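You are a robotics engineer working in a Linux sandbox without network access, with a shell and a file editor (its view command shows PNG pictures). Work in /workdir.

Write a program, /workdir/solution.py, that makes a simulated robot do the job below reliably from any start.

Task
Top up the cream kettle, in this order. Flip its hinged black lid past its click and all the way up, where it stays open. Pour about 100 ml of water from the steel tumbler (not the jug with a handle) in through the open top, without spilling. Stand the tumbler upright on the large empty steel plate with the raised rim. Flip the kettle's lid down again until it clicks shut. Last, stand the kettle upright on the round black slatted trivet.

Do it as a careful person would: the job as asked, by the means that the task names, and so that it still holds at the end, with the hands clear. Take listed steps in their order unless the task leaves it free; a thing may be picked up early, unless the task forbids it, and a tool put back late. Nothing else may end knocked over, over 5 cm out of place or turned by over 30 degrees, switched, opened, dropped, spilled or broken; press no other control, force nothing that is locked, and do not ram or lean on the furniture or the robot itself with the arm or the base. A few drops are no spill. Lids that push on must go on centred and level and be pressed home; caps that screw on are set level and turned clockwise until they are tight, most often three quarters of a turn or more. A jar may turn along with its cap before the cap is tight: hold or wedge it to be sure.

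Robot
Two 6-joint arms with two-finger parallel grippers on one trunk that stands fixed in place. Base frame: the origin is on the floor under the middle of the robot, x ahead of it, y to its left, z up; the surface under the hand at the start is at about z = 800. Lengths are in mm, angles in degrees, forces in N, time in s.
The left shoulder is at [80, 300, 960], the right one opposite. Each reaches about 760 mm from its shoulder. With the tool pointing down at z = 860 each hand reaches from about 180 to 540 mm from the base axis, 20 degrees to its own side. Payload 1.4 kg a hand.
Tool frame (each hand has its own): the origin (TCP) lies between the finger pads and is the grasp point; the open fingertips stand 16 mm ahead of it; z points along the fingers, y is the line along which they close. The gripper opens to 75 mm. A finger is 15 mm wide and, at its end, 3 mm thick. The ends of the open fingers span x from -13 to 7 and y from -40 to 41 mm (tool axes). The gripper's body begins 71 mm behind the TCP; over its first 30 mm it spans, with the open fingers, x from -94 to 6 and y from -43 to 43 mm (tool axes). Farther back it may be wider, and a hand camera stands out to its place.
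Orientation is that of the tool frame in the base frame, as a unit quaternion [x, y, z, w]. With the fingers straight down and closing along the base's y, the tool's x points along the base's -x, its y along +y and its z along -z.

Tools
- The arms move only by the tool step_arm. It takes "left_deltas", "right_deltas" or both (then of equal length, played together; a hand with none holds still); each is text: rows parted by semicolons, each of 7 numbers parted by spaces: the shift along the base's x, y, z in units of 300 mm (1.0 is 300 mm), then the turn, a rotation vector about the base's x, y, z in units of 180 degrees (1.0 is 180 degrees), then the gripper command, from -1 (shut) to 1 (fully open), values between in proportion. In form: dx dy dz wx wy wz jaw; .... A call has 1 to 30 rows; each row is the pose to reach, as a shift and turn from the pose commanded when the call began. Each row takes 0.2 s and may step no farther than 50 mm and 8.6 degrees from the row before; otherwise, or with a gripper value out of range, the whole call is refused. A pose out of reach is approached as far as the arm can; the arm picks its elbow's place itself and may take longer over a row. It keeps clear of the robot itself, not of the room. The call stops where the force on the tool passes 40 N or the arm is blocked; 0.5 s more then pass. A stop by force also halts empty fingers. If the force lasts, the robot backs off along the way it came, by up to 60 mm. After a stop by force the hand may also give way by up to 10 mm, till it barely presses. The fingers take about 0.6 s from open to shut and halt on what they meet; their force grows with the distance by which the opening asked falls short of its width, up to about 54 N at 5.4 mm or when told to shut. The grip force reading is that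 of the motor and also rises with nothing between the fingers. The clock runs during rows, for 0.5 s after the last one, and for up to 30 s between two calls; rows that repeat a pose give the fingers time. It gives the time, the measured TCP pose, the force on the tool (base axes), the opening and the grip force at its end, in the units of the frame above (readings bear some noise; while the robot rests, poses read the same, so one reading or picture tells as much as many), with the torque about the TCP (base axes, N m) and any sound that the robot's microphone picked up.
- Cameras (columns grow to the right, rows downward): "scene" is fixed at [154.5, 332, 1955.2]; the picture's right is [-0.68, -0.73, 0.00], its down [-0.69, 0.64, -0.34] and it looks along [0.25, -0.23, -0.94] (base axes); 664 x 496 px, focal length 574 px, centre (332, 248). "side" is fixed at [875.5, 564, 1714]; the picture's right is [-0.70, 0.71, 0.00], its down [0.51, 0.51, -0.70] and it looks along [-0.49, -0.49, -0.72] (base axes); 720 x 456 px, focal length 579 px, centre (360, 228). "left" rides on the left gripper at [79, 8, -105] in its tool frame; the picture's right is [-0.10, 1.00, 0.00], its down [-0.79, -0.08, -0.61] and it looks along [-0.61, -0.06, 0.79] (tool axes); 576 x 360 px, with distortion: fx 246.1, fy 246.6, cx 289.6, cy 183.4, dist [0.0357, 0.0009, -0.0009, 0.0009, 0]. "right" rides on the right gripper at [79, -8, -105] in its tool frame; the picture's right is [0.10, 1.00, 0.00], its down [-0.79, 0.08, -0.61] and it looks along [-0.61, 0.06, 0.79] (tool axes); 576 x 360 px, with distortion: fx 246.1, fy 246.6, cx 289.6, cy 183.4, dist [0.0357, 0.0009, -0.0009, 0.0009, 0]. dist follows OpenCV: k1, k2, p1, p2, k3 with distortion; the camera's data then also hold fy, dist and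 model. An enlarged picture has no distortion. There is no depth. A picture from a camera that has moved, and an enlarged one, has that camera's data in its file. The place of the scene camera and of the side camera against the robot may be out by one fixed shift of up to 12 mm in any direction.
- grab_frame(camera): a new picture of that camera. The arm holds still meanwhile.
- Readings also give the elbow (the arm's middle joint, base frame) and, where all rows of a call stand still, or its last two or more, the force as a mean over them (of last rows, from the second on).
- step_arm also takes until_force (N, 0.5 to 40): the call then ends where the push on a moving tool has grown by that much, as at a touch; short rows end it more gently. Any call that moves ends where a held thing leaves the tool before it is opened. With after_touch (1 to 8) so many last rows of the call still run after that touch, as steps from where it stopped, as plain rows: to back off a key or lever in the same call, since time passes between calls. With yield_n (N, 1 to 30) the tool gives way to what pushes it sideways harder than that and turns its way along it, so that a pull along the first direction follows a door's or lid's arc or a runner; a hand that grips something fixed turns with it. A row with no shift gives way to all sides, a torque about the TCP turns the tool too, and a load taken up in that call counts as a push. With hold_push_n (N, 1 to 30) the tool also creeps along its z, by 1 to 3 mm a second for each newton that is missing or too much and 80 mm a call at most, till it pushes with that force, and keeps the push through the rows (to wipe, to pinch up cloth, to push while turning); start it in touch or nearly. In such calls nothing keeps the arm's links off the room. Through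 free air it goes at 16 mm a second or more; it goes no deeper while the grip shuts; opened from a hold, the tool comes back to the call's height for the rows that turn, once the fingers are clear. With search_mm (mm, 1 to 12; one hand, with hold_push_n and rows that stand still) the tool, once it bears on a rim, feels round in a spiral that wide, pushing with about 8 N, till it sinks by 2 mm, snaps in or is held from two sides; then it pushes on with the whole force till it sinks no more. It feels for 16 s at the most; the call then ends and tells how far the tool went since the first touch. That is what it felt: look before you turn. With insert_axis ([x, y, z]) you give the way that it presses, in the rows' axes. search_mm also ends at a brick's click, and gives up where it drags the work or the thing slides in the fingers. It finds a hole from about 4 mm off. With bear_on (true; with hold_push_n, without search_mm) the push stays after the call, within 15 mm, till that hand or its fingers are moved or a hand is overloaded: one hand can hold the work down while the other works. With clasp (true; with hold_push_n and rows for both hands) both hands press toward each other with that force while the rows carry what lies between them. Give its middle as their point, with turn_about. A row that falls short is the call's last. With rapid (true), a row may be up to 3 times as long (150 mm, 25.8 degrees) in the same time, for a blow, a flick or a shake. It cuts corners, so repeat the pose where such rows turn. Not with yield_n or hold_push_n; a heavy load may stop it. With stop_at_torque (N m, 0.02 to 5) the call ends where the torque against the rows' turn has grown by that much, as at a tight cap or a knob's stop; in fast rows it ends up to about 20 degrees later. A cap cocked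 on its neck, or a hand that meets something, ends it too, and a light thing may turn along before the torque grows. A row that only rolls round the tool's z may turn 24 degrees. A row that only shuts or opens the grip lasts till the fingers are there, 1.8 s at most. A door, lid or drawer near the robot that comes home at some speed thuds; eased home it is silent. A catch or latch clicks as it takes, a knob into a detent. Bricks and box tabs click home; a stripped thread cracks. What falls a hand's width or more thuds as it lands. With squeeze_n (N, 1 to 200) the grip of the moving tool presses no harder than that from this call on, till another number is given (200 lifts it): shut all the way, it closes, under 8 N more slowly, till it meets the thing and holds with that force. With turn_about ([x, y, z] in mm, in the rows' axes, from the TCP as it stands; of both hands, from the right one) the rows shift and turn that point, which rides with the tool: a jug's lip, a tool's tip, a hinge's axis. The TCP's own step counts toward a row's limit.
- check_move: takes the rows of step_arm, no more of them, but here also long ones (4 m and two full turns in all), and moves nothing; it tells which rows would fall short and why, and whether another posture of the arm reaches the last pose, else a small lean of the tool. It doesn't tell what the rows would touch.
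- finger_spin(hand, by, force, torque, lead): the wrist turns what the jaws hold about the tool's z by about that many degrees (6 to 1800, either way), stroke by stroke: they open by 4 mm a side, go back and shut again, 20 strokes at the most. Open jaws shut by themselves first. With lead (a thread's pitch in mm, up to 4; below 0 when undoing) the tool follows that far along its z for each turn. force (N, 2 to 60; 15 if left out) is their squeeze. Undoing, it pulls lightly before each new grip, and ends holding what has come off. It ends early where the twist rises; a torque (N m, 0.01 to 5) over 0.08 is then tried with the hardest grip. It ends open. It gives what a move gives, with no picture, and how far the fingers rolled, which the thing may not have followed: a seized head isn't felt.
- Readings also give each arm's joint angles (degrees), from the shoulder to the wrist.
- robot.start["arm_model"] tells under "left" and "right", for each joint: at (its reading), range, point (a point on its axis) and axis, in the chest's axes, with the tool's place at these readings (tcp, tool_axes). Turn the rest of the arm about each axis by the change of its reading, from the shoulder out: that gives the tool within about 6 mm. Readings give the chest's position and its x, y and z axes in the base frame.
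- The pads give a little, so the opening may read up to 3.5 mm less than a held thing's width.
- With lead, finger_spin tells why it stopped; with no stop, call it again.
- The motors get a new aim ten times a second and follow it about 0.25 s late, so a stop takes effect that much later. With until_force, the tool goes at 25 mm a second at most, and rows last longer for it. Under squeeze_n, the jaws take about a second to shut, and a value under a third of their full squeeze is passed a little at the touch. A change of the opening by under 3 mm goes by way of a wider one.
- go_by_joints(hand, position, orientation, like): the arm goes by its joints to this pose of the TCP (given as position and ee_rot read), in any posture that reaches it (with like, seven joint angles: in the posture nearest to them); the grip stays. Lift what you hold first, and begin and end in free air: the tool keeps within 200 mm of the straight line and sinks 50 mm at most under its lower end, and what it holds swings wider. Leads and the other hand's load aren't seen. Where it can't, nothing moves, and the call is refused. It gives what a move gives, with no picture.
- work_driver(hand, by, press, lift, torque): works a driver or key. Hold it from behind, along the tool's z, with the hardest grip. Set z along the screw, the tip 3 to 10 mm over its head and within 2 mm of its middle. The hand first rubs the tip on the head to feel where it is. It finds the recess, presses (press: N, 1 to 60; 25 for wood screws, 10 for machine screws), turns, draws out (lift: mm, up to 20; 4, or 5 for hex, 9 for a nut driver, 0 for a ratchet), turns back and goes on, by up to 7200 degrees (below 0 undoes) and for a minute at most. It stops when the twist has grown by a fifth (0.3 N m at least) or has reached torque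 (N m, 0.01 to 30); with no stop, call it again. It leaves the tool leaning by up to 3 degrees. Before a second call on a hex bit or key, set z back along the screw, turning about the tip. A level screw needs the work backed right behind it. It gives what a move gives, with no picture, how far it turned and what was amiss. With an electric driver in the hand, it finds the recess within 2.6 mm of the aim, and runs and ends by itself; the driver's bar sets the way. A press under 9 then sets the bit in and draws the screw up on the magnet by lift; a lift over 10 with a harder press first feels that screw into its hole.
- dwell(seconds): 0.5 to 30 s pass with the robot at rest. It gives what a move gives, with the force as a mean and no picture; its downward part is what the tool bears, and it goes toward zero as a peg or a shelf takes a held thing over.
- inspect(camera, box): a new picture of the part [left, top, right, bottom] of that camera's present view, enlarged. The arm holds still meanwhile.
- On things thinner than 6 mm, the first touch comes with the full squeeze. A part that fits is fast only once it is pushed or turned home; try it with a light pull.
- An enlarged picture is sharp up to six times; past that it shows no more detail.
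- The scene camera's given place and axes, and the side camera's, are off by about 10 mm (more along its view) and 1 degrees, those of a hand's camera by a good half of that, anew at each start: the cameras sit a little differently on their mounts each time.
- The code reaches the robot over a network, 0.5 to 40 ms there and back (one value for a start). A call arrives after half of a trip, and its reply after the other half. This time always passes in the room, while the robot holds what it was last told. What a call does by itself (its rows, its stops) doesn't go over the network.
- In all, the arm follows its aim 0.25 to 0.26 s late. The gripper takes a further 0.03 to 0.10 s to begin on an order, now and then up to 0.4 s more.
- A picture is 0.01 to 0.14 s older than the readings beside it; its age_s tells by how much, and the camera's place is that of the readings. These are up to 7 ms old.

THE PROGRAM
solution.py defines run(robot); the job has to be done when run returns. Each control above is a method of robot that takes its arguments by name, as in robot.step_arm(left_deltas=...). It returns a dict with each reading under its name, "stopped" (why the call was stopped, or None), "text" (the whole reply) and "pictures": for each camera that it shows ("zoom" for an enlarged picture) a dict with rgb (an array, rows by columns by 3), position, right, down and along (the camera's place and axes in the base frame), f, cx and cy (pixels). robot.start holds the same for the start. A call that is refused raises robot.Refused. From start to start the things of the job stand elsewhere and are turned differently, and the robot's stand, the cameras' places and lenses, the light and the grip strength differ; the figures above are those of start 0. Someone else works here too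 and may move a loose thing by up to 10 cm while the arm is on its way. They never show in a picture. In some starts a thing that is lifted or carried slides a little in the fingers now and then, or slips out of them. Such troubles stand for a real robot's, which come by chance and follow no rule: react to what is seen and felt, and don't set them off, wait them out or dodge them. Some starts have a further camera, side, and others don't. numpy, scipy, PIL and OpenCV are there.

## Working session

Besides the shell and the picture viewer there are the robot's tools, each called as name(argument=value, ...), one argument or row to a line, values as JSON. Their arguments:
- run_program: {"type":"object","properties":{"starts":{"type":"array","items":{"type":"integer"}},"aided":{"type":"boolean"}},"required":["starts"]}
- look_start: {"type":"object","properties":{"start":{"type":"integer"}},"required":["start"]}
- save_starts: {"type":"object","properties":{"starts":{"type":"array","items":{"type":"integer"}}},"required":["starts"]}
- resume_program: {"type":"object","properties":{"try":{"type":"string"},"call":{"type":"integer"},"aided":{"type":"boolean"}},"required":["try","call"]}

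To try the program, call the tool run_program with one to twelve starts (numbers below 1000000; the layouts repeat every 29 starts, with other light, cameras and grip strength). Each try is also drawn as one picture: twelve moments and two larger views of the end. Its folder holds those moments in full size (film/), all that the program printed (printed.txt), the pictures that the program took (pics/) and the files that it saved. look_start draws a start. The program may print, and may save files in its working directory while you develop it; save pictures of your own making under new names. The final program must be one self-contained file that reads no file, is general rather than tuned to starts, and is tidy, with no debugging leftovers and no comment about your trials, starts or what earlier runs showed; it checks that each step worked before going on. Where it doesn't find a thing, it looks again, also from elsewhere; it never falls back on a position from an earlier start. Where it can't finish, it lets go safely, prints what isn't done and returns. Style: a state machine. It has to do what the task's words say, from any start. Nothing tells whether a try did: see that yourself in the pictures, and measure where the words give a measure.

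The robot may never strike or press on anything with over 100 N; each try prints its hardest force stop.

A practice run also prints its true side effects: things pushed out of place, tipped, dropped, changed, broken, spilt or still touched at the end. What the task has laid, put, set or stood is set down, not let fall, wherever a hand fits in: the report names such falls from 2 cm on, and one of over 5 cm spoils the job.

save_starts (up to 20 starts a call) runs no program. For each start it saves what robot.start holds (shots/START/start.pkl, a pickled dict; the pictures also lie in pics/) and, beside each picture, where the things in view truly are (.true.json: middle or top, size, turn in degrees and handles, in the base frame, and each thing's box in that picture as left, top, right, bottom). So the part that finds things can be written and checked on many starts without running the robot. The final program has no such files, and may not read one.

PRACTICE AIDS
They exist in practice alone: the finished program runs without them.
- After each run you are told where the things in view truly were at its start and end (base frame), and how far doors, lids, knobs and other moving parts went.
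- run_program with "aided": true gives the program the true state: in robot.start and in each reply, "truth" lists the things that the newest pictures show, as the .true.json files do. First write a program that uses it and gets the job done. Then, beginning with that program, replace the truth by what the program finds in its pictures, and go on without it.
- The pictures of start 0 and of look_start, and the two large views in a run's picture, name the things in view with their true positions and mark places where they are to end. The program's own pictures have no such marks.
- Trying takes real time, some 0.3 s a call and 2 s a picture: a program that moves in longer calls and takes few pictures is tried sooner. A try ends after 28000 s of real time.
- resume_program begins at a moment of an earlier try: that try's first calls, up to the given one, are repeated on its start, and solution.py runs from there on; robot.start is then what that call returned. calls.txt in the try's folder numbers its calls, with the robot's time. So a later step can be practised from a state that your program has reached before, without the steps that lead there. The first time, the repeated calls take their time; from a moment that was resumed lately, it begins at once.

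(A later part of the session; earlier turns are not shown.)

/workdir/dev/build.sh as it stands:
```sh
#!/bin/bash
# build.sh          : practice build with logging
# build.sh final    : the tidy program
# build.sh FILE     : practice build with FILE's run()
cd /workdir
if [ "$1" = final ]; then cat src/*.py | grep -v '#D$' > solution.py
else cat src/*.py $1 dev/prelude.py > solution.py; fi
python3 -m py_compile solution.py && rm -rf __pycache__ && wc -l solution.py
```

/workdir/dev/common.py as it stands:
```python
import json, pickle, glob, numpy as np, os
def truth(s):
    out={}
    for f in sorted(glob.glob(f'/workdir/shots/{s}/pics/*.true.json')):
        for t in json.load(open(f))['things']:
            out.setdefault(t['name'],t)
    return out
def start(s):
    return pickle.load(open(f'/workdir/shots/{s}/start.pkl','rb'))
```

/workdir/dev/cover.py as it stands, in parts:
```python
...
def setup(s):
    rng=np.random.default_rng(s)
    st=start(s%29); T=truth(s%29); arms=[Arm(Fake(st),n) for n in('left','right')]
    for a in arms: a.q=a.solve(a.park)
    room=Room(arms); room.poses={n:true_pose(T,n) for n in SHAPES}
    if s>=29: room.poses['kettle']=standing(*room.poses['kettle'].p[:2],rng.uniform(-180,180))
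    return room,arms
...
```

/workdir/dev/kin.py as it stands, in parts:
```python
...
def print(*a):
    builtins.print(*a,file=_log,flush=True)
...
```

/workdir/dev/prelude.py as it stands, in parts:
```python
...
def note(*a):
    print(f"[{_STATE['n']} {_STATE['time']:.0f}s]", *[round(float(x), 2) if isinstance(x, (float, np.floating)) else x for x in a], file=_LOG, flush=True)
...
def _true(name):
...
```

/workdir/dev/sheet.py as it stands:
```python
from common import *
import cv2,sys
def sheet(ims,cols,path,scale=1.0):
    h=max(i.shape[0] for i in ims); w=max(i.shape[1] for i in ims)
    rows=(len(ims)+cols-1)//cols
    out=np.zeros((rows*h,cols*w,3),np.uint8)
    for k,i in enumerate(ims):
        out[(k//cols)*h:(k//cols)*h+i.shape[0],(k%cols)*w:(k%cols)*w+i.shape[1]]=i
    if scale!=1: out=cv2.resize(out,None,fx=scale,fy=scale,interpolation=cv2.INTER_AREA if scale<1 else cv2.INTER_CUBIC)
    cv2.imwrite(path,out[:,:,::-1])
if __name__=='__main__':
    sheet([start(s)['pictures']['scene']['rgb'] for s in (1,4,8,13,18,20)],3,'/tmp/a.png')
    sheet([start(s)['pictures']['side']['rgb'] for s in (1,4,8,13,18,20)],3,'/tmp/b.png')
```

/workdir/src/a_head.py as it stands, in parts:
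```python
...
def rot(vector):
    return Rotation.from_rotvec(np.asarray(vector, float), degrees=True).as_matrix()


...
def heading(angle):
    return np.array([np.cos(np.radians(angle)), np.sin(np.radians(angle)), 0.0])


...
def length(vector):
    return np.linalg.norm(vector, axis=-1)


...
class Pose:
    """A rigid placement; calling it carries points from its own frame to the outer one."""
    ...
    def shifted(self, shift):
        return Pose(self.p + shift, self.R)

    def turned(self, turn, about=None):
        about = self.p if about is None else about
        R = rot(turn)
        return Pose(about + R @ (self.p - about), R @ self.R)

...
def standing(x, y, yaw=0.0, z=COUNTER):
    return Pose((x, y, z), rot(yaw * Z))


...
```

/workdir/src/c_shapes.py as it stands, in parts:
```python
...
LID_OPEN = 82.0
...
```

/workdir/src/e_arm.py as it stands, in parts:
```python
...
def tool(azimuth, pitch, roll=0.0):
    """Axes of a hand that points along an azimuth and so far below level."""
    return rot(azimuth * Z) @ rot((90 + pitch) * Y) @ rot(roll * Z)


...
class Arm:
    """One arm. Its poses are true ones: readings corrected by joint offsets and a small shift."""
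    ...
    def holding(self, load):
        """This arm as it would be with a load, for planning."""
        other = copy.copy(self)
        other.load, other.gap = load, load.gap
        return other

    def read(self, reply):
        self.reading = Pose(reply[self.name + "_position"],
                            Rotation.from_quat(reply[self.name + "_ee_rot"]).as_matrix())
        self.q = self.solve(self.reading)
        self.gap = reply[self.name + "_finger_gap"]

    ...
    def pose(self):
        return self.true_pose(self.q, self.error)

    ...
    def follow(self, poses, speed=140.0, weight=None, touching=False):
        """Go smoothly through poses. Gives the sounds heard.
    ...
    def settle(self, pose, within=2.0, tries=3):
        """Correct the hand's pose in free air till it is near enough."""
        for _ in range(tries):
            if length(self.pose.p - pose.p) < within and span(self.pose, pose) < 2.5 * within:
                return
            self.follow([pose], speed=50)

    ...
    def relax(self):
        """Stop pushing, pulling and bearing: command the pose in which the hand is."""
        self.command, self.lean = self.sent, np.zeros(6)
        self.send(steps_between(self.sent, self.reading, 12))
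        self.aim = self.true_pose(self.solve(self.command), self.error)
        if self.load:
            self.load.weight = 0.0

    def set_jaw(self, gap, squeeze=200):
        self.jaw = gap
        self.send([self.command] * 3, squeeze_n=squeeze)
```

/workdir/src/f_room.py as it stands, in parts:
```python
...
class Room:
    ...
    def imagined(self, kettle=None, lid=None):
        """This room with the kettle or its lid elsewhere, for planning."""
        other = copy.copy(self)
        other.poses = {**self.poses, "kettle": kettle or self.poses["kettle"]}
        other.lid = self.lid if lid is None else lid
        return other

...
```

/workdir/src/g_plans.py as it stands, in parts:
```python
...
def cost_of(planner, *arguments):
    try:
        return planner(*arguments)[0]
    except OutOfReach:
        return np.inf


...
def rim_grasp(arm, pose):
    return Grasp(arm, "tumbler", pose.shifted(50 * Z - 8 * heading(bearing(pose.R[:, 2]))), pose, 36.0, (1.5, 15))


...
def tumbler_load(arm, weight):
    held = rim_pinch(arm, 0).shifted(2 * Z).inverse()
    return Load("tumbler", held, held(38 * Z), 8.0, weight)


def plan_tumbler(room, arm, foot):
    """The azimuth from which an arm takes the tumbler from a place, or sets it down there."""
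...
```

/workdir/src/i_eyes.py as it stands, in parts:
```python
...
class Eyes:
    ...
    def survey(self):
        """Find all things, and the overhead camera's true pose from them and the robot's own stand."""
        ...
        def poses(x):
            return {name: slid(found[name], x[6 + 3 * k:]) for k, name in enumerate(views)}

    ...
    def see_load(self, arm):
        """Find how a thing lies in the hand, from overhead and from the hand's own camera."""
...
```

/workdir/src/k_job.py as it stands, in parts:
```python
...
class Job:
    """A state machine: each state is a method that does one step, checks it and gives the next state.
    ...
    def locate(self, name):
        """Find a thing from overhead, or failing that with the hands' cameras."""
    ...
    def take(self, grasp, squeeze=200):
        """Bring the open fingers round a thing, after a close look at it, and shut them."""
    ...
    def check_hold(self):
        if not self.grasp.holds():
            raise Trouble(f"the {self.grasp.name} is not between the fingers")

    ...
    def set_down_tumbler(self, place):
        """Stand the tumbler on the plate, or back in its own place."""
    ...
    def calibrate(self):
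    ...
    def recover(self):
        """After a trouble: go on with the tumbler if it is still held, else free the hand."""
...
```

View /tmp/a.png

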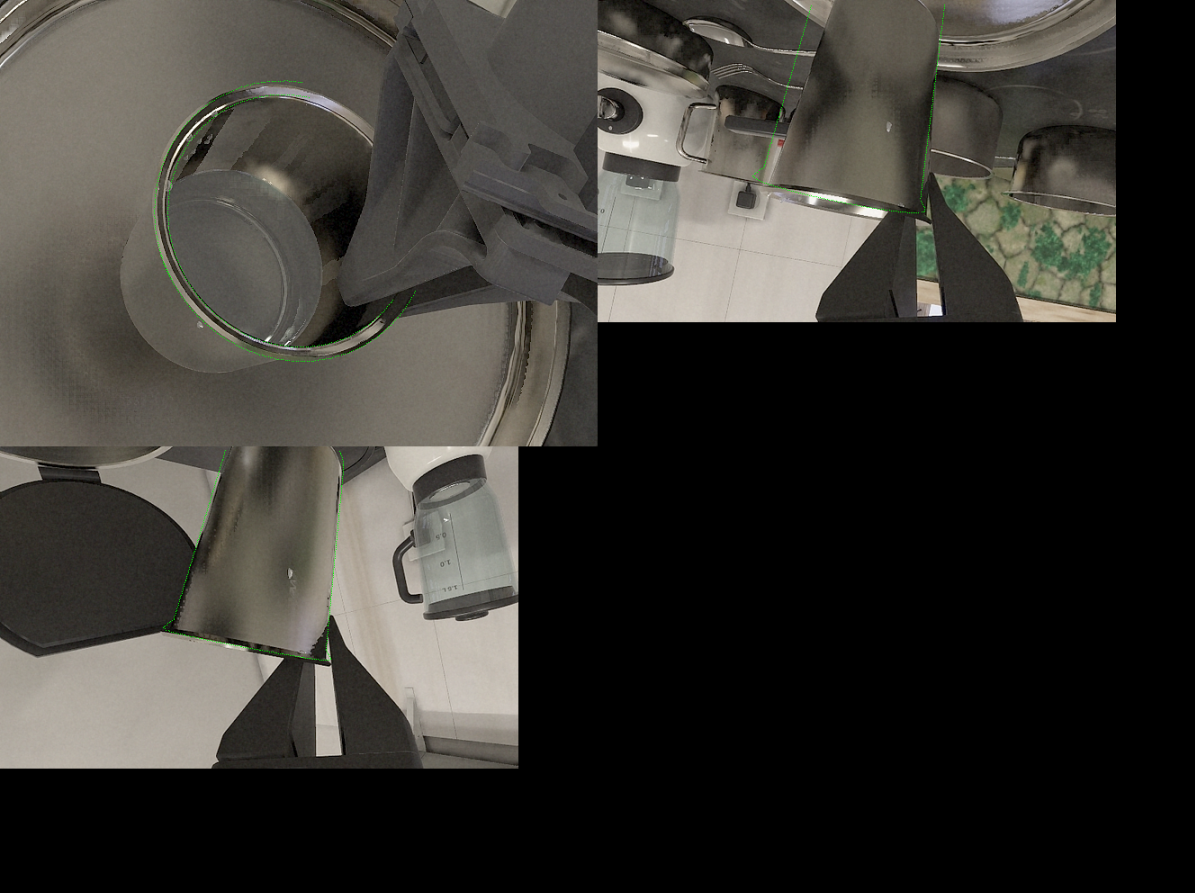

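```bash
cd /workdir/dev && cat cover.py show.py prelude.py exp.sh; nproc
```

```text
from lib import *
def setup(s):
    rng=np.random.default_rng(s)
    st=start(s%29); T=truth(s%29); arms=[Arm(Fake(st),n) for n in('left','right')]
    for a in arms: a.q=a.solve(a.park)
    room=Room(arms); room.poses={n:true_pose(T,n) for n in SHAPES}
    if s>=29: room.poses['kettle']=standing(*room.poses['kettle'].p[:2],rng.uniform(-180,180))
    return room,arms
if __name__=='__main__':
  for s in map(int,sys.argv[1:]):
    room,arms=setup(s); K=room.poses['kettle']; t0=time.time()
    print(s,K.p[:2],' '.join('%d:%.0f'%(y,work_cost(room,standing(*K.p[:2],y),arms[0])) for y in range(-160,80,15)).replace('inf','-'),'%.0fs'%(time.time()-t0))
import sys,glob,cv2
from sheet import sheet
# show.py RUN cols scale pattern...
run=sorted(glob.glob(f'/workdir/runs/{sys.argv[1]}'))
fs=[f for r in run for p in sys.argv[4:] for f in sorted(glob.glob(f'{r}/{p}'))]
print(*[f.split('/')[-1] for f in fs])
sheet([cv2.imread(f)[:,:,::-1] for f in fs],int(sys.argv[2]),'/tmp/a.png',float(sys.argv[3]))
import pickle as _pickle, time as _time
np.set_printoptions(precision=1, suppress=True, linewidth=200)
_LOG = open("log.txt", "w")
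_STATE = dict(n=0, truth={}, time=0, rec=[])
_NAMES = {"tumbler": "steel tumbler", "plate": "rimmed steel plate"}
def note(*a):
    print(f"[{_STATE['n']} {_STATE['time']:.0f}s]", *[round(float(x), 2) if isinstance(x, (float, np.floating)) else x for x in a], file=_LOG, flush=True)
def note_move(arm, r):
    extra = {k: v for k, v in r.items() if k.split('_', 1)[-1] not in ('position', 'ee_rot', 'force', 'mean force', 'torque', 'finger_gap', 'gripper_force', 'joint angles', 'elbow') and not k.startswith('chest') and 'joints allow' not in k and k not in ('text', 'truth', 'pictures', 'time') and v is not None}
    p = arm.pose
    note("   mv", arm.name[0], p.p, "e", p.p - arm.aim.p, turn_of(p.R @ arm.aim.R.T), "F", np.array(r[arm.name + "_force"]), "gap", arm.gap, "w", arm.load.weight if arm.load else "", *(["!!", extra] if extra else []))
    w = arm.load.weight if arm.load else 0
    _pickle.dump((arm.name, arm.solve(arm.command), arm.q, arm.joints(arm.aim), arm.lean, arm.sag(arm.q, 1.0) if arm.load else np.zeros(6), w), open("moves.pkl", "ab"))
def _true(name):
    T = _STATE["truth"]
    if _NAMES.get(name, name) not in T: return None
    t = T[_NAMES.get(name, name)]
    if name == "kettle" and "kettle lid" in T:
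        l = T["kettle lid"]; yaw = t["yaw"]
        c = np.mean([np.array(p) - q * heading(yaw) for p, q in ((l["pivot"], 60.7), (t["handles"][0], 124.2), (t["centre"], 30.2))], 0)
        if abs(l["now"]) < 0.5 and l.get("handles"):
            K = np.array([[60.7, -0.1, 199.0], [124.2, -0.2, 113.0], [-13.9, -0.1, 222.0], [2.2, 0.5, 199.0], [60.6, 149.7, 199.0], [60.8, -149.9, 199.0]])
            P = np.array([l['pivot'], t['handles'][0], l['handles'][0], l['centre'], np.array(l['pivot']) + 150 * np.array(l['axis']), np.array(l['pivot']) - 150 * np.array(l['axis'])], float)
            c = P.mean(0) - Rotation.align_vectors(P - P.mean(0), K - K.mean(0))[0].as_matrix() @ K.mean(0)
        return np.array([c[0], c[1], t["foot_top_z"][0], yaw, t["tilt"], l["now"]])
    return np.array([*t["centre"][:2], t["foot_top_z"][0], t["yaw"], t["tilt"]])
def note_pose(tag, name, pose, *a):
    note(tag, name, np.array([*pose.p, pose.yaw, pose.tilt]), *a, "TRUE", _true(name))
class _Robot:
    def __init__(s, r):
        s._r = r; s.start = r.start; s.Refused = r.Refused; s._keep("start", {}, r.start)
    def _keep(s, n, kw, r):
        if r.get("truth"):
            t = r["truth"]; _STATE["truth"].update({x["name"]: x for x in (t["things"] if isinstance(t, dict) else t)})
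        _STATE["time"] = r.get("time", _STATE["time"])
        _pickle.dump((_STATE["n"], n, kw, {k: v for k, v in r.items() if k != "pictures"}), open("replies.pkl", "ab"))
    def __getattr__(s, n):
        def f(**kw):
            _STATE["n"] += 1; r = getattr(s._r, n)(**kw); s._keep(n, kw, r); return r
        return f
def note_fit(tag, terms):
    for k, (v, m, c) in enumerate(terms):
        im = (255 * (v.rgb / 255.) ** 0.7).astype(np.uint8)
        for u, w in Outline(v, m, 1000, c).uv: im[int(round(w)), int(round(u))] = (0, 255, 0)
        cv2.imwrite(f"f{_STATE['n']:03d}_{tag}{k}.png", im[:, :, ::-1])
_run = run
def run(robot):
    t = _time.process_time()
    try: _run(_Robot(robot))
    finally: note("END cpu", _time.process_time() - t)
#!/bin/bash
cat /workdir/dev/kin.py - > /workdir/solution.py
2
```

```bash
cd /workdir/dev && cat > /tmp/pp.py <<'E'
from lib import *
import lib
from cover import setup
def mk(p):
    def rim_pinch(arm, azimuth):
        return Pose(R=rot(azimuth * Z)) @ Pose((3.0, 33.5 * arm.side, 84.0), rot(-13.5 * arm.side * X) @ tool(0, p))
    return rim_pinch
for s in map(int,sys.argv[1:]):
    room,arms=setup(s); K=room.poses['kettle']; arm=arms[0]; out=[]
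    for p in (32,42,52):
        lib.rim_pinch=mk(p)
        cs=[]
        for y in (-120,-90,-60,-30,0):
            r=room.imagined(standing(*K.p[:2],y),LID_OPEN)
            cs.append(cost_of(plan_pour,r,arm.holding(tumbler_load(arm,2.4))))
        out.append(' '.join('%3.0f'%c for c in cs).replace('inf','  -'))
    print('%2d'%s,K.p[:2],'%.0f'%length(K.p[:2]-arm.base[:2]),' | '.join(out),flush=True)
E
(./py /tmp/pp.py $(seq 0 14) > /tmp/p1.txt & ./py /tmp/pp.py $(seq 15 28) > /tmp/p2.txt; wait); cat /tmp/p1.txt /tmp/p2.txt
```

```text
 0 [508.2 -29.3] 556   4   1   1   6  35 |  10   6   4   8  68 |  79  14  12  46   -
 1 [620.2 -80.9] 677   -   -  59   -   - |   -   -   -   -   - |   -   -   -   -   -
 2 [470.2 -45.4] 536   4   1   3   8  44 |   9   6   4  11  80 |  24  10  11  46   -
 3 [542.1  58.7] 539   5   1   1   5  16 |  11   7   4   6  40 |  66  11  11  21 112
 4 [495.9 -42.5] 554   4   1   2   7  38 |   9   7   4  10  74 |  66  12  13  51   -
 5 [ 551.1 -128.1] 652  38  11  13  48   - |   -   -   -   -   - |   -   -   -   -   -
 6 [570.2 -30.9] 608   8   4   2   5  41 |  99  13  11  38   - |   -   -   -   -   -
 7 [548.6 -28.7] 589  10   4   1   5  41 |  32  10   8  23   - |   -   -   -   -   -
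 8 [ 514.4 -103. ] 607   8   4   4  11  71 |  51  12  13  65   - |   -   -   -   -   -
 9 [502.6 -55.9] 568   4   2   2   8  41 |  11   7   8  18   - |   -  34  24  79   -
10 [620.2 -30.9] 651  81  12  11  28   - |   -   -   -   -   - |   -   -   -   -   -
11 [516.7  10.2] 541   5   1   1   5  26 |  10   7   4   8  55 |  53  10  11  34   -
12 [491.9 -81.4] 576   6   0   2   9  60 |  10   7   8  25   - |   -  68  48 136   -
13 [499.9 -76.7] 579   7   1   2   8  58 |  11   8   8  23   - |   -   -  60   -   -
14 [523.  -45.1] 577   7   1   1   6  48 |  14   8   8  17   - |   -  87  51   -   -
15 [484.9 -22.2] 533   4   1   2   7  37 |  10   5   4   9  65 |  26  10   9  36   -
16 [510.1 -18.1] 551   5   1   1   6  32 |  10   5   4   8  66 |  66  12  12  41   -
17 [516.8 -33.7] 566   4   1   1   6  34 |  13   7   7  13 107 |   -  30  19  62   -
18 [480.9 -28.3] 534   4   1   2   7  39 |   9   5   4   9  69 |  25  10   9  38   -
19 [454.9 -20.2] 508   4   2   2   8  42 |   8   4   4   8  63 |  10   7   8  20   -
20 [ 571.7 -157.2] 686   -   -   -   -   - |   -   -   -   -   - |   -   -   -   -   -
21 [527.  -69.7] 596   9   4   2   8  53 |  39   9  12  34   - |   -   -   -   -   -
22 [570.2  19.1] 582  14   3   2   5  32 |  39   8   8  13 110 |   -   -  88 109   -
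23 [464.9  -0.6] 504   4   1   1   6  35 |   8   4   4   8  56 |  11   7   8  18 140
24 [520.2  19.1] 539   5   1   1   5  24 |  10   7   4   8  52 |  51  10  11  30   -
25 [525.8  31.3] 538   5   2   2   5  22 |   9   7   4   8  46 |  52  10  11  25   -
26 [504.1   4.8] 533   6   1   1   5  29 |  10   6   4   8  52 |  34  10   9  29   -
27 [ 531.2 -105.3] 622   8   4   6  15   - | 141  34  26  88   - |   -   -   -   -   -
28 [462.8 -51. ] 534   4   1   2   9  46 |   9   5   4  10  83 |  20  10  10  45   -
```

```bash
cd /workdir && cat > /tmp/e_grip.py <<'E'
def run(robot):
    global rim_pinch
    job = Job(robot); job.survey(); job.arms_all = job.arms; job.arms = job.arms[:1]; job.calibrate()
    arm = job.arms[0]
    def true():
        return _true("tumbler")
    for pitch, z, fwd, side, roll, squeeze in [(42, 78, 8, 31.5, 10, 200), (32, 86, 3, 33.5, 13.5, 20), (42, 84, 4, 33.5, 12, 200), (50, 78, 5, 32, 10, 200),
                                         (42, 78, 8, 31.5, 10, 22), (32, 80, 8, 31, 11, 200), (32, 86, 3, 33.5, 13.5, 200)]:
        def rim_pinch(arm, azimuth):
            return Pose(R=rot(azimuth * Z)) @ Pose((fwd, side * arm.side, z), rot(-roll * arm.side * X) @ tool(0, pitch))
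        note("GRIP", pitch, z, fwd, side, roll, squeeze)
        try:
            job.locate("tumbler")
            foot = job.room.poses["tumbler"].p
            _, azimuth = plan_tumbler(job.room, arm, foot)
            g = rim_grasp(arm, rim_pinch(arm, azimuth).shifted(foot)); g.widths = (1.5, 22)
            job.take(g, squeeze)
            out = [arm.gap]
            arm.load = tumbler_load(arm, 0.0)
            up = g.pose.shifted(45 * Z)
            arm.follow([up], 45, weight=2.4); out.append(arm.gap)
            job.check_hold()
            job.eyes.see_load(arm)
            for k in range(2):
                high = g.pose.shifted(200 * Z - 40 * X).turned(24 * heading(azimuth - 45 * k))
                arm.follow([high], 130); out.append(arm.gap)
                arm.follow([high.shifted(120 * Y).turned(20 * Z)], 160); out.append(arm.gap)
                arm.follow([up], 130); out.append(arm.gap)
            note("GAPS", out)
            job.set_down_tumbler("tumbler")
        except Trouble as t:
            note("TROUBLE", t); job.recover()
E
dev/build.sh /tmp/e_grip.py
```

```text
1947 solution.py
```

run_program(
  starts=[8,9,28],
  aided=true,
)

```text
start 8: the program crashed; ended at 137 s after 90 calls; force stops 0; side effects: none; picture: runs/029_start8/film.png
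truly, at the start (base frame, mm): kettle lid middle [515.0, -101.0, 999.0], turned to -0.0 degrees (shut 0.0, open 82.0); steel tumbler middle [520.0, 111.0, 848.0], turned -91.0 degrees; kettle middle [524.0, -74.0, 898.0], turned 72.0 degrees; rimmed steel plate middle [467.0, 322.0, 811.0], turned 0.0 degrees; trivet middle [470.0, -345.0, 809.0], turned -5.0 degrees; kitchen scale tare button middle [679.0, -370.0, 819.0], slid to -0.0 (shut 0.0, open 2.0); spoon middle [682.0, 245.0, 809.0], turned -88.0 degrees; kettle switch middle [623.0, -80.0, 822.0], turned to -0.0 degrees (shut 0.0, open 14.0); noodle saucepan middle [749.0, 332.0, 846.0], turned -87.0 degrees; kitchen scale middle [765.0, -315.0, 809.0], turned -90.0 degrees; school tiffin box lid middle [735.0, 75.0, 852.0], turned -90.0 degrees; school tiffin box middle [735.0, 75.0, 828.0], turned -90.0 degrees; checked dish cloth middle [764.0, -107.0, 802.0], its own corners [[660.0, -5.0, 804.0], [662.0, -211.0, 801.0], [869.0, -207.0, 801.0], [865.0, -5.0, 801.0]], 100% lying open; fork middle [798.0, 215.0, 811.0], turned -90.0 degrees
truly, at the end (base frame, mm): kettle lid middle [515.0, -101.0, 999.0], turned to -0.0 degrees (shut 0.0, open 82.0); steel tumbler middle [540.0, 145.0, 848.0], turned -71.0 degrees; kettle middle [524.0, -74.0, 898.0], turned 72.0 degrees; rimmed steel plate middle [467.0, 322.0, 811.0], turned 0.0 degrees; trivet middle [470.0, -345.0, 809.0], turned -5.0 degrees; spoon middle [682.0, 245.0, 809.0], turned -88.0 degrees; school tiffin box lid middle [735.0, 75.0, 852.0], turned -90.0 degrees; school tiffin box middle [735.0, 75.0, 828.0], turned -90.0 degrees; kettle switch middle [623.0, -80.0, 822.0], turned to -0.0 degrees (shut 0.0, open 14.0); fork middle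 [798.0, 215.0, 811.0], turned -90.0 degrees; noodle saucepan middle [749.0, 332.0, 846.0], turned -87.0 degrees; checked dish cloth middle [764.0, -107.0, 802.0], its own corners [[660.0, -5.0, 804.0], [662.0, -211.0, 801.0], [869.0, -207.0, 801.0], [865.0, -5.0, 801.0]], 100% lying open; masala cup middle [855.0, 275.0, 811.0], turned -90.0 degrees; steel water jug middle [935.0, 87.0, 876.0], turned -140.0 degrees; blender speed dial middle [892.0, -75.0, 885.0], turned to 0.0 degrees (shut 0.0, open 120.0); steel stew bowl middle [945.0, 222.0, 826.0], turned -90.0 degrees
truly, parts that move: kettle lid turns from 0 (shut) to 82 (open) degrees: -0 at the start, -0 to -0 on the way, -0 at the end; kitchen scale tare button slides from 0 (shut) to 2 (open) mm: -0 at the start, -0 to -0 on the way, -0 at the end; kettle switch turns from 0 (shut) to 14 (open) degrees: -0 at the start, -0 to -0 on the way, -0 at the end; blender speed dial turns from 0 (shut) to 120 (open) degrees: 0 at the start, 0 to 0 on the way, 0 at the end
Traceback (most recent call last):
  File "solution.py", line 1887, in run
    job.check_hold()
    ~~~~~~~~~~~~~~^^
  File "solution.py", line 1588, in check_hold
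    raise Trouble(f"the {self.grasp.name} is not between the fingers")
<run_path>.Trouble: the tumbler is not between the fingers

During handling of the above exception, another exception occurred:

Traceback (most recent call last):
  File "solution.py", line 1946, in run
    try: _run(_Robot(robot))
         ~~~~^^^^^^^^^^^^^^^
  File "solution.py", line 1897, in run
    note("TROUBLE", t); job.recover()
                        ~~~~~~~~~~~^^
  File "solution.py", line 1846, in recover
    self.let_go()
    ~~~~~~~~~~~^^
  File "solution.py", line 1594, in let_go
    arm.relax()
    ~~~~~~~~~^^
  File "solution.py", line 710, in relax
    self.send(steps_between(self.sent, self.reading, 12))
    ~~~~~~~~~^^^^^^^^^^^^^^^^^^^^^^^^^^^^^^^^^^^^^^^^^^^^
  File "solution.py", line 692, in send
    raise Trouble(f"the {self.name} arm was stopped: {reply['stopped']}")
<run_path>.Trouble: the left arm was stopped: stopped in row 1 (left hand): the held thing left the tool; the commanded pose is now the measured one

start 9: the program crashed; ended at 59 s after 40 calls; force stops 0; side effects: tumbler tipped; spilled 135 ml or g; spilled 12 ml, which were soaked up; tumbler is still touched; something was spilt; picture: runs/029_start9/film.png
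truly, at the start (base frame, mm): kettle lid middle [501.0, -54.0, 999.0], turned to -0.0 degrees (shut 0.0, open 82.0); steel tumbler middle [574.0, 166.0, 848.0], turned -24.0 degrees; kettle middle [494.0, -27.0, 898.0], turned 107.0 degrees; rimmed steel plate middle [514.0, 406.0, 811.0], turned -2.0 degrees; trivet middle [462.0, -269.0, 809.0], turned -177.0 degrees; kitchen scale tare button middle [679.0, -320.0, 819.0], slid to -0.0 (shut 0.0, open 2.0); spoon middle [682.0, 295.0, 809.0], turned -88.0 degrees; kettle switch middle [580.0, 24.0, 822.0], turned to -0.0 degrees (shut 0.0, open 14.0); noodle saucepan middle [749.0, 382.0, 846.0], turned -87.0 degrees; kitchen scale middle [765.0, -265.0, 809.0], turned -90.0 degrees; school tiffin box lid middle [735.0, 125.0, 852.0], turned -90.0 degrees; school tiffin box middle [735.0, 125.0, 828.0], turned -90.0 degrees; fork middle [798.0, 265.0, 811.0], turned -90.0 degrees; checked dish cloth middle [764.0, -57.0, 802.0], its own corners [[660.0, 45.0, 804.0], [662.0, -161.0, 801.0], [869.0, -157.0, 801.0], [865.0, 45.0, 801.0]], 100% lying open
truly, at the end (base frame, mm): kettle lid middle [501.0, -54.0, 999.0], turned to -0.0 degrees (shut 0.0, open 82.0); steel tumbler middle [606.0, 223.0, 862.0], turned -11.0 degrees; kettle middle [494.0, -27.0, 898.0], turned 107.0 degrees; rimmed steel plate middle [514.0, 406.0, 811.0], turned -2.0 degrees; trivet middle [462.0, -269.0, 809.0], turned -177.0 degrees; spoon middle [682.0, 295.0, 809.0], turned -88.0 degrees; school tiffin box lid middle [735.0, 125.0, 852.0], turned -90.0 degrees; school tiffin box middle [735.0, 125.0, 828.0], turned -90.0 degrees; kettle switch middle [580.0, 24.0, 822.0], turned to -0.0 degrees (shut 0.0, open 14.0);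 fork middle [798.0, 265.0, 811.0], turned -90.0 degrees; noodle saucepan middle [749.0, 382.0, 846.0], turned -87.0 degrees; masala cup middle [855.0, 325.0, 811.0], turned -90.0 degrees; checked dish cloth middle [764.0, -57.0, 801.0], its own corners [[660.0, 45.0, 804.0], [662.0, -161.0, 801.0], [869.0, -157.0, 801.0], [865.0, 45.0, 801.0]], 100% lying open; steel water jug middle [935.0, 137.0, 876.0], turned -140.0 degrees; blender speed dial middle [892.0, -25.0, 885.0], turned to 0.0 degrees (shut 0.0, open 120.0); steel stew bowl middle [945.0, 272.0, 826.0], turned -90.0 degrees
truly, parts that move: kettle lid turns from 0 (shut) to 82 (open) degrees: -0 at the start, -0 to -0 on the way, -0 at the end; kitchen scale tare button slides from 0 (shut) to 2 (open) mm: -0 at the start, -0 to -0 on the way, -0 at the end; kettle switch turns from 0 (shut) to 14 (open) degrees: -0 at the start, -0 to -0 on the way, -0 at the end; blender speed dial turns from 0 (shut) to 120 (open) degrees: 0 at the start, 0 to 0 on the way, 0 at the end
Traceback (most recent call last):
  File "solution.py", line 1888, in run
    job.eyes.see_load(arm)
    ~~~~~~~~~~~~~~~~~^^^^^
  File "solution.py", line 1441, in see_load
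    raise Trouble(f"the {load.name} is not seen in the hand")
<run_path>.Trouble: the tumbler is not seen in the hand

During handling of the above exception, another exception occurred:

Traceback (most recent call last):
  File "solution.py", line 1946, in run
    try: _run(_Robot(robot))
         ~~~~^^^^^^^^^^^^^^^
  File "solution.py", line 1897, in run
    note("TROUBLE", t); job.recover()
                        ~~~~~~~~~~~^^
  File "solution.py", line 1844, in recover
    self.set_down_tumbler("tumbler")
    ~~~~~~~~~~~~~~~~~~~~~^^^^^^^^^^^
  File "solution.py", line 1615, in set_down_tumbler
    self.eyes.see_load(arm)
    ~~~~~~~~~~~~~~~~~~^^^^^
  File "solution.py", line 1441, in see_load
    raise Trouble(f"the {load.name} is not seen in the hand")
<run_path>.Trouble: the tumbler is not seen in the hand

start 28: the program ran to its end; ended at 250 s after 175 calls; force stops 0; side effects: none; picture: runs/029_start28/film.png
truly, at the start (base frame, mm): kettle lid middle [465.0, -51.0, 999.0], turned to -0.0 degrees (shut 0.0, open 82.0); steel tumbler middle [432.0, 138.0, 848.0], turned 117.0 degrees; kettle middle [493.0, -53.0, 898.0], turned -4.0 degrees; rimmed steel plate middle [437.0, 419.0, 811.0], turned -17.0 degrees; trivet middle [468.0, -244.0, 809.0], turned -1.0 degrees; kettle switch middle [510.0, -151.0, 822.0], turned to -0.0 degrees (shut 0.0, open 14.0); kitchen scale tare button middle [629.0, -320.0, 819.0], slid to -0.0 (shut 0.0, open 2.0); spoon middle [632.0, 295.0, 809.0], turned -88.0 degrees; noodle saucepan middle [699.0, 382.0, 846.0], turned -87.0 degrees; kitchen scale middle [715.0, -265.0, 809.0], turned -90.0 degrees; school tiffin box lid middle [685.0, 125.0, 852.0], turned -90.0 degrees; school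 tiffin box middle [685.0, 125.0, 828.0], turned -90.0 degrees; fork middle [748.0, 265.0, 811.0], turned -90.0 degrees; checked dish cloth middle [714.0, -57.0, 802.0], its own corners [[610.0, 45.0, 804.0], [612.0, -161.0, 801.0], [819.0, -157.0, 801.0], [815.0, 45.0, 801.0]], 100% lying open; masala cup middle [805.0, 325.0, 811.0], turned -90.0 degrees
truly, at the end (base frame, mm): kettle lid middle [465.0, -51.0, 999.0], turned to -0.0 degrees (shut 0.0, open 82.0); steel tumbler middle [445.0, 134.0, 848.0], turned 139.0 degrees; kettle middle [493.0, -53.0, 898.0], turned -4.0 degrees; rimmed steel plate middle [437.0, 419.0, 811.0], turned -17.0 degrees; trivet middle [468.0, -244.0, 809.0], turned -1.0 degrees; spoon middle [632.0, 295.0, 809.0], turned -88.0 degrees; school tiffin box lid middle [685.0, 125.0, 852.0], turned -90.0 degrees; school tiffin box middle [685.0, 125.0, 828.0], turned -90.0 degrees; fork middle [748.0, 265.0, 811.0], turned -90.0 degrees; kettle switch middle [510.0, -151.0, 822.0], turned to -0.0 degrees (shut 0.0, open 14.0); noodle saucepan middle [699.0, 382.0, 846.0], turned -87.0 degrees; checked dish cloth middle [714.0, -57.0, 802.0], its own corners [[610.0, 45.0, 804.0], [612.0, -161.0, 801.0], [819.0, -157.0, 801.0], [815.0, 45.0, 801.0]], 100% lying open; masala cup middle [805.0, 325.0, 811.0], turned -90.0 degrees; blender speed dial middle [842.0, -25.0, 885.0], turned to 0.0 degrees (shut 0.0, open 120.0); steel water jug middle [885.0, 137.0, 876.0], turned -140.0 degrees
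truly, parts that move: kettle lid turns from 0 (shut) to 82 (open) degrees: -0 at the start, -0 to -0 on the way, -0 at the end; kettle switch turns from 0 (shut) to 14 (open) degrees: -0 at the start, -0 to -0 on the way, -0 at the end; kitchen scale tare button slides from 0 (shut) to 2 (open) mm: -0 at the start, -0 to -0 on the way, -0 at the end; blender speed dial turns from 0 (shut) to 120 (open) degrees: 0 at the start, 0 to 0 on the way, 0 at the end
```

```bash
cd /workdir && dev/lg 029 'GRIP|GAPS|TROUBLE|gripped|see_load|sight' 190 | sed -E 's/see_load tumbler \[[^]]*\]/  load/; s/gripped tumbler/  grip/; s/^\[[0-9]+ [0-9]+s\] //'; sed -n '/GRIP/,$p' runs/029_start9/log.txt | sed -E 's/ +/ /g' | cut -c1-200 | head -16
```

```text
## 029_start28
GRIP 42 78 8 31.5 10 200
sight left tumbler [-0.1 0.9 -0.9] [70.4]
  grip [432.3 138.2 800. -0.1 0. ] TRUE [436. 138. 800. 120. 1.]
  load [12.7 -3. -1.7 4.8 5.3 -1.2 0.4 -0.2 0.1] [62.8 64.3] TRUE [435. 141. 836. 121. 2.]
GAPS [11.6, 11.5, 11.4, 11.4, 11.4, 11.4, 11.4, 11.4]
  load [-8. 3.5 0.2 -3.1 -7.2 0.4 0.9 0.4 -0.1] [90.7 76.2] TRUE [427. 138. 837. 121. 7.]
GRIP 32 86 3 33.5 13.5 20
TROUBLE the tumbler is not found standing anywhere
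GRIP 42 84 4 33.5 12 200
sight left tumbler [ 0.1 1.4 -1. ] [71.3]
  grip [432.7 139.3 800. -23.9 0. ] TRUE [437. 140. 800. 128. 1.]
  load [ 1.6 1.6 -0.5 0.1 -1.2 1.5 0. 0. 0. ] [ 0. 78.5] TRUE [435. 142. 836. 129. 2.]
GAPS [8.6, 8.6, 8.5, 8.5, 8.5, 8.5, 8.5, 8.5]
  load [ 9.5 -5.7 -4. 4.4 7.7 -1.6 -0. -0.1 0. ] [33.5 59.8] TRUE [433. 139. 843. 127. 2.]
GRIP 50 78 5 32 10 200
sight left tumbler [ 0.2 -0.4 -0.6] [74.5]
  grip [431.6 139.1 800. -23.6 0. ] TRUE [433. 139. 800. 135. 1.]
  load [ 6.6 -1.3 -1.4 1.1 2.5 1. 0. 0. 0. ] [ 0. 72.9] TRUE [433. 140. 840. 135. 1.]
GAPS [9.5, 9.5, 9.5, 9.5, 9.5, 9.5, 9.5, 9.5]
  load [12.6 -7.2 -4.8 9.3 17.5 -2.5 -0. -0.1 0. ] [59.7 45.6] TRUE [428. 139. 843. 133. 2.]
GRIP 42 78 8 31.5 10 22
sight left tumbler [-0.4 0.6 0.7] [73.6]
  grip [444.3 131.7 800. -23.6 0. ] TRUE [447. 131. 800. 139. 0.]
  load [13.1 -3.7 -1.9 4.3 5.8 -1. 0.2 -0.2 0.1] [67.3 61.4] TRUE [449. 135. 838. 140. 2.]
GAPS [12.3, 12.2, 12.2, 12.2, 12.1, 12.1, 12.1, 12.1]
  load [-8.1 3.9 0. -3.4 -7.4 0.2 1. 0.1 0. ] [91.1 79.3] TRUE [439. 132. 838. 140. 7.]
GRIP 32 80 8 31 11 200
TROUBLE the tumbler is not found standing anywhere
GRIP 32 86 3 33.5 13.5 200
sight left tumbler [ 0.2 1.3 -0.4] [73.4]
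  grip [445.6 133.7 800. -23.3 0. ] TRUE [448. 135. 799. 141. 1.]
  load [ 0.9 2.8 -1. 0. -3.5 1.6 -0.1 0.3 -0.1] [99.1 82.8] TRUE [448. 138. 836. 141. 2.]
GAPS [11.2, 11.0, 11.0, 11.0, 11.0, 11.0, 11.0, 10.9]
  load [-0. -0.3 1.8 1. 0.6 0.2 0.3 0.4 -0.1] [84.7 81.6] TRUE [442. 132. 845. 139. 2.]
## 029_start8
GRIP 42 78 8 31.5 10 200
sight left tumbler [ 3.4 -4. 0.8] [88.4]
  grip [520.2 111. 800. -0.3 0. ] TRUE [524. 110. 799. -91. 1.]
  load [ 3.6 1.4 1.2 1.5 -1.5 1.3 2.2 0.9 0.3] [84.1 90.7] TRUE [521. 114. 833. -91. 2.]
GAPS [11.6, 11.6, 11.6, 11.6, 11.6, 11.6, 11.6, 11.6]
  load [ 0.3 -0.3 -0.1 -0. -0.2 -0.1 0.4 -0.1 0. ] [81.9 87.1] TRUE [521. 109. 847. -93. 1.]
GRIP 32 86 3 33.5 13.5 20
sight left tumbler [-0.5 1. -0.8] [84.9]
  grip [520.6 112. 800. -22.3 0. ] TRUE [521. 113. 800. -93. 0.]
  load [ 2.6 1.5 0.9 0.9 -2.9 -1.6 0.7 -0.6 -0.4] [86.9 87.2] TRUE [524. 119. 834. -91. 3.]
GAPS [11.6, 10.8, 10.8, 10.8, 10.8, 10.8, 10.8, 10.8]
  load [ 1. -0.5 -0. -0.3 -0.3 -1.7 -1.1 -2.1 -0.7] [83.3 89.4] TRUE [521. 115. 844. -90. 0.]
GRIP 42 84 4 33.5 12 200
sight left tumbler [-0.3 2.8 1.3] [88.9]
  grip [520.8 111.9 800. -22.1 0. ] TRUE [529. 112. 799. -84. 3.]
TROUBLE the tumbler is not between the fingers
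  File "solution.py", line 710, in relax
    self.send(steps_between(self.sent, self.reading, 12))
    ~~~~~~~~~^^^^^^^^^^^^^^^^^^^^^^^^^^^^^^^^^^^^^^^^^^^^
  File "solution.py", line 692, in send
    raise Trouble(f"the {self.name} arm was stopped: {reply['stopped']}")
<run_path>.Trouble: the left arm was stopped: stopped in row 1 (left hand): the held thing left the tool; the commanded pose is now the measured one
## 029_start9
GRIP 42 78 8 31.5 10 200
sight left tumbler [-5.2 4.1 -4.4] [80.6]
  grip [574.1 165.4 800. 0.1 0. ] TRUE [579. 166. 799. -21. 2.]
  load [ 2.5 -3.7 0.1 -5.9 1.1 0.5 -0.5 -0.9 0.2] [17.2 33. ] TRUE [606. 227. 806. -11. 78.]
TROUBLE the tumbler is not seen in the hand
  load [-1. -3. -0.6 -0.9 15.4 -1.9 0. -0. -0. ] [ 6.6 31.5] TRUE [606. 223. 806. -11. 77.]
  File "solution.py", line 1615, in set_down_tumbler
    self.eyes.see_load(arm)
    ~~~~~~~~~~~~~~~~~~^^^^^
  File "solution.py", line 1441, in see_load
    raise Trouble(f"the {load.name} is not seen in the hand")
<run_path>.Trouble: the tumbler is not seen in the hand
[23 39s] GRIP 42 78 8 31.5 10 200
[24 39s] measure tumbler [574.1 165.4 800. 0.1 0. ] lid 0.0 sup 0.94 share 1.0 TRUE [574. 166. 800. -24. 0.]
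[24 39s] plan reach the tumbler's place left 0 margin 68 clear 50
[25 45s] mv l [584.1 197.1 930.8] e [1.5 0.1 2.8] [-0.2 -0.9 0.4] F [-5. 0.1 -0.8] gap 74.9 w 
[26 45s] measure tumbler [574. 165.3 800. -0. 0. ] lid 0.0 sup 0.87 share 0.49 TRUE [574. 166. 800. -24. 0.]
[27 45s] sight left tumbler [-5.2 4.1 -4.4] [80.6]
[28 47s] mv l [581.8 195.6 924.8] e [-0.8 -1.4 -3.2] [ 0. 0.6 -0.1] F [ 3.3 -0.7 1.1] gap 35.8 w 
[29 48s] mv l [585.8 196.4 911.8] e [0.4 0.7 3.8] [-0.1 -0.1 -0. ] F [-0.2 -1.1 1.7] gap 35.8 w 
[30 50s] mv l [587.5 194.7 890.7] e [-0.5 0.1 0.2] [-0.1 -0.3 -0.1] F [0.5 0.3 2.4] gap 35.8 w 
[31 51s] mv l [590.1 194. 876.9] e [ 0.3 0.2 -1.1] [0. 0. 0.1] F [-0.1 0.9 1.5] gap 35.8 w 
[31 51s] at tumbler [574.1 165.4 800. 0.1 0. ] TRUE [574. 166. 800. -24. 0.]
[32 52s] mv l [590.4 192.4 877.7] e [ 0.5 -1.4 -0.3] [-0.5 0. -0.1] F [-2.9 -0.1 0.9] gap 10.6 w 
[32 52s] gripped tumbler [574.1 165.4 800. 0.1 0. ] TRUE [579. 166. 799. -21. 2.]
[33 54s] mv l [591.2 194.1 923.3] e [1.4 0.3 0.3] [ 0.2 -0.1 0.3] F [-0.1 0.9 -3. ] gap 2.5 w 2.4
[35 54s] see_load tumbler [577.1 153.8 847. -13.8 5.8] [ 2.5 -3.7 0.1 -5.9 1.1 0.5 -0.5 -0.9 0.2] [17.2 33. ] TRUE [606. 227. 806. -11. 78.]
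[35 54s] TROUBLE the tumbler is not seen in the hand
```

```bash
cd /workdir/dev && ./py show.py '029_start9' 2 1 'f*_sight0.png' 'f03*_load0.png' 'f03*_load1.png' 'film/10*'
```

```text
f027_sight0.png f035_load0.png f035_load1.png 10_56s.png
```

View /tmp/a.png

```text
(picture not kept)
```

```bash
cd /workdir && cat > /tmp/e_slip.py <<'E'
def run(robot):
    arm = Arm(robot, "left"); arm.jaw = 36
    arm.set_jaw(0, 200)
    p0 = arm.pose
    print(arm.gap, _true("tumbler"))
    for k in range(1, 13):
        r = robot.step_arm(left_deltas="0 0 %f 0 0 0 -1" % (5 / 300)); arm.read(r)
        print(k, round(r["time"], 1), arm.pose.p - p0.p, arm.gap, r["left_gripper_force"], _true("tumbler"), r["left_force"], r["stopped"], r.get("heard"))
E
dev/build.sh /tmp/e_slip.py
```

```text
1923 solution.py
```

resume_program(
  try="029_start9",
  call=31,
  aided=true,
)

```text
start 9: the program ran to its end; ended at 61 s after 13 calls; force stops 0; side effects: tumbler is still touched; picture: runs/030_start9/film.png
truly, at the start (base frame, mm): kettle lid middle [501.0, -54.0, 999.0], turned to -0.0 degrees (shut 0.0, open 82.0); steel tumbler middle [574.0, 166.0, 848.0], turned -24.0 degrees; kettle middle [494.0, -27.0, 898.0], turned 107.0 degrees; rimmed steel plate middle [514.0, 406.0, 811.0], turned -2.0 degrees; trivet middle [462.0, -269.0, 809.0], turned -177.0 degrees; kitchen scale tare button middle [679.0, -320.0, 819.0], slid to -0.0 (shut 0.0, open 2.0); spoon middle [682.0, 295.0, 809.0], turned -88.0 degrees; kettle switch middle [580.0, 24.0, 822.0], turned to -0.0 degrees (shut 0.0, open 14.0); noodle saucepan middle [749.0, 382.0, 846.0], turned -87.0 degrees; kitchen scale middle [765.0, -265.0, 809.0], turned -90.0 degrees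; school tiffin box lid middle [735.0, 125.0, 852.0], turned -90.0 degrees; school tiffin box middle [735.0, 125.0, 828.0], turned -90.0 degrees; fork middle [798.0, 265.0, 811.0], turned -90.0 degrees; checked dish cloth middle [764.0, -57.0, 802.0], its own corners [[660.0, 45.0, 804.0], [662.0, -161.0, 801.0], [869.0, -157.0, 801.0], [865.0, 45.0, 801.0]], 100% lying open
truly, at the end (base frame, mm): kettle lid middle [501.0, -54.0, 999.0], turned to -0.0 degrees (shut 0.0, open 82.0); steel tumbler middle [568.0, 168.0, 865.0], turned -14.0 degrees; kettle middle [494.0, -27.0, 898.0], turned 107.0 degrees; rimmed steel plate middle [514.0, 406.0, 811.0], turned -2.0 degrees; trivet middle [462.0, -269.0, 809.0], turned -177.0 degrees; spoon middle [682.0, 295.0, 809.0], turned -88.0 degrees; school tiffin box lid middle [735.0, 125.0, 852.0], turned -90.0 degrees; kettle switch middle [580.0, 24.0, 822.0], turned to -0.0 degrees (shut 0.0, open 14.0); school tiffin box middle [735.0, 125.0, 828.0], turned -90.0 degrees; fork middle [798.0, 265.0, 811.0], turned -90.0 degrees; noodle saucepan middle [749.0, 382.0, 846.0], turned -87.0 degrees; masala cup middle [855.0, 325.0, 811.0], turned -90.0 degrees; checked dish cloth middle [764.0, -57.0, 802.0], its own corners [[660.0, 45.0, 804.0], [662.0, -161.0, 801.0], [869.0, -157.0, 801.0], [865.0, 45.0, 801.0]], 100% lying open; steel water jug middle [935.0, 137.0, 876.0], turned -140.0 degrees; steel stew bowl middle [945.0, 272.0, 826.0], turned -90.0 degrees; blender speed dial middle [892.0, -25.0, 885.0], turned to 0.0 degrees (shut 0.0, open 120.0)
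truly, parts that move: kettle lid turns from 0 (shut) to 82 (open) degrees: -0 at the start, -0 to -0 on the way, -0 at the end; kitchen scale tare button slides from 0 (shut) to 2 (open) mm: -0 at the start, -0 to -0 on the way, -0 at the end; kettle switch turns from 0 (shut) to 14 (open) degrees: -0 at the start, -0 to -0 on the way, -0 at the end; blender speed dial turns from 0 (shut) to 120 (open) degrees: 0 at the start, 0 to 0 on the way, 0 at the end
10.6 [579. 166. 799. -21.   2.]
1 53.1 [-0.2  0.   0.5] 10.6 55.3 [579. 166. 799. -21.   1.] [-3.3, 0.6, -0.8] None None
2 53.8 [-1.   0.4  0.6] 10.6 54.9 [578. 167. 799. -20.   1.] [-1.6, 1.4, -1.4] None None
3 54.5 [-2.1  1.   0.3] 10.6 54.6 [577. 168. 800. -20.   1.] [-3.3, -0.2, -3.5] None None
4 55.3 [-3.5  1.4  0.7] 10.6 55.3 [575. 168. 799. -20.   1.] [-2.2, 0.3, -3.9] None None
5 56.0 [-5.5  1.4  1.2] 10.6 55.2 [572. 169. 799. -20.   2.] [-0.1, 0.7, -6.0] None None
6 56.7 [-8.5  2.7  1.4] 10.6 55.0 [569. 170. 799. -20.   3.] [1.6, 0.7, -5.5] None None
7 57.4 [-11.4   3.5   1.5] 10.6 55.2 [565. 171. 799. -20.   4.] [-0.1, 0.0, -5.2] None None
8 58.1 [-10.5   3.7  11.1] 8.8 53.8 [569. 168. 799. -13.   4.] [1.1, 0.6, -5.1] None None
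9 58.9 [-11.6   4.1  12.1] 8.5 54.9 [567. 169. 800. -14.   4.] [-2.3, 0.0, -5.9] None None
10 59.6 [-11.5   4.   14.9] 8.5 55.3 [567. 169. 803. -14.   4.] [0.2, -0.1, -5.1] None None
11 60.3 [-10.8   3.8  20.2] 8.5 55.0 [568. 168. 808. -14.   4.] [-0.3, -0.7, -6.2] None None
12 61.0 [-10.3   3.8  25.6] 8.5 55.1 [568. 168. 814. -14.   4.] [-0.5, 0.9, -6.4] None None
```

```bash
cd /workdir && cat > /tmp/e_slip.py <<'E'
def run(robot):
    arm = Arm(robot, "left"); arm.jaw = 36
    p0 = arm.pose; t0 = _true("tumbler")
    for squeeze in (14, 14, 200, 200, 14, 200, 8, 5, 200):
        t = _true("tumbler"); p = p0.shifted((*(t - t0)[:2], 0))
        if t[4] > 20: break
        arm.follow([p], 40); arm.settle(p, 1.5)
        arm.set_jaw(0, squeeze)
        a = arm.gap, _true("tumbler") - t
        arm.load = tumbler_load(arm, 0.0)
        try:
            arm.follow([p.shifted(45 * Z)], 45, weight=2.4)
            b = arm.gap, _true("tumbler") - t, arm.pose.p - p.p
            arm.follow([p.shifted(120 * Z)], 100)
            c = arm.gap, _true("tumbler") - t, arm.pose.p - p.p
            print(squeeze, *a, "|", *b, "|", *c)
            arm.follow([p.shifted(25 * Z)], 100)
            arm.follow([arm.pose.shifted(-(_true("tumbler")[2] - 799) * Z)], 30)
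            arm.follow([arm.aim], 30, weight=0.0, touching=True)
        except Trouble as e:
            print(squeeze, *a, e, arm.pose.p - p.p, _true("tumbler") - t)
        arm.load = None
        try: arm.relax()
        except Trouble as e: print(e)
        arm.set_jaw(36)
E
dev/build.sh /tmp/e_slip.py
```

```text
1940 solution.py
```

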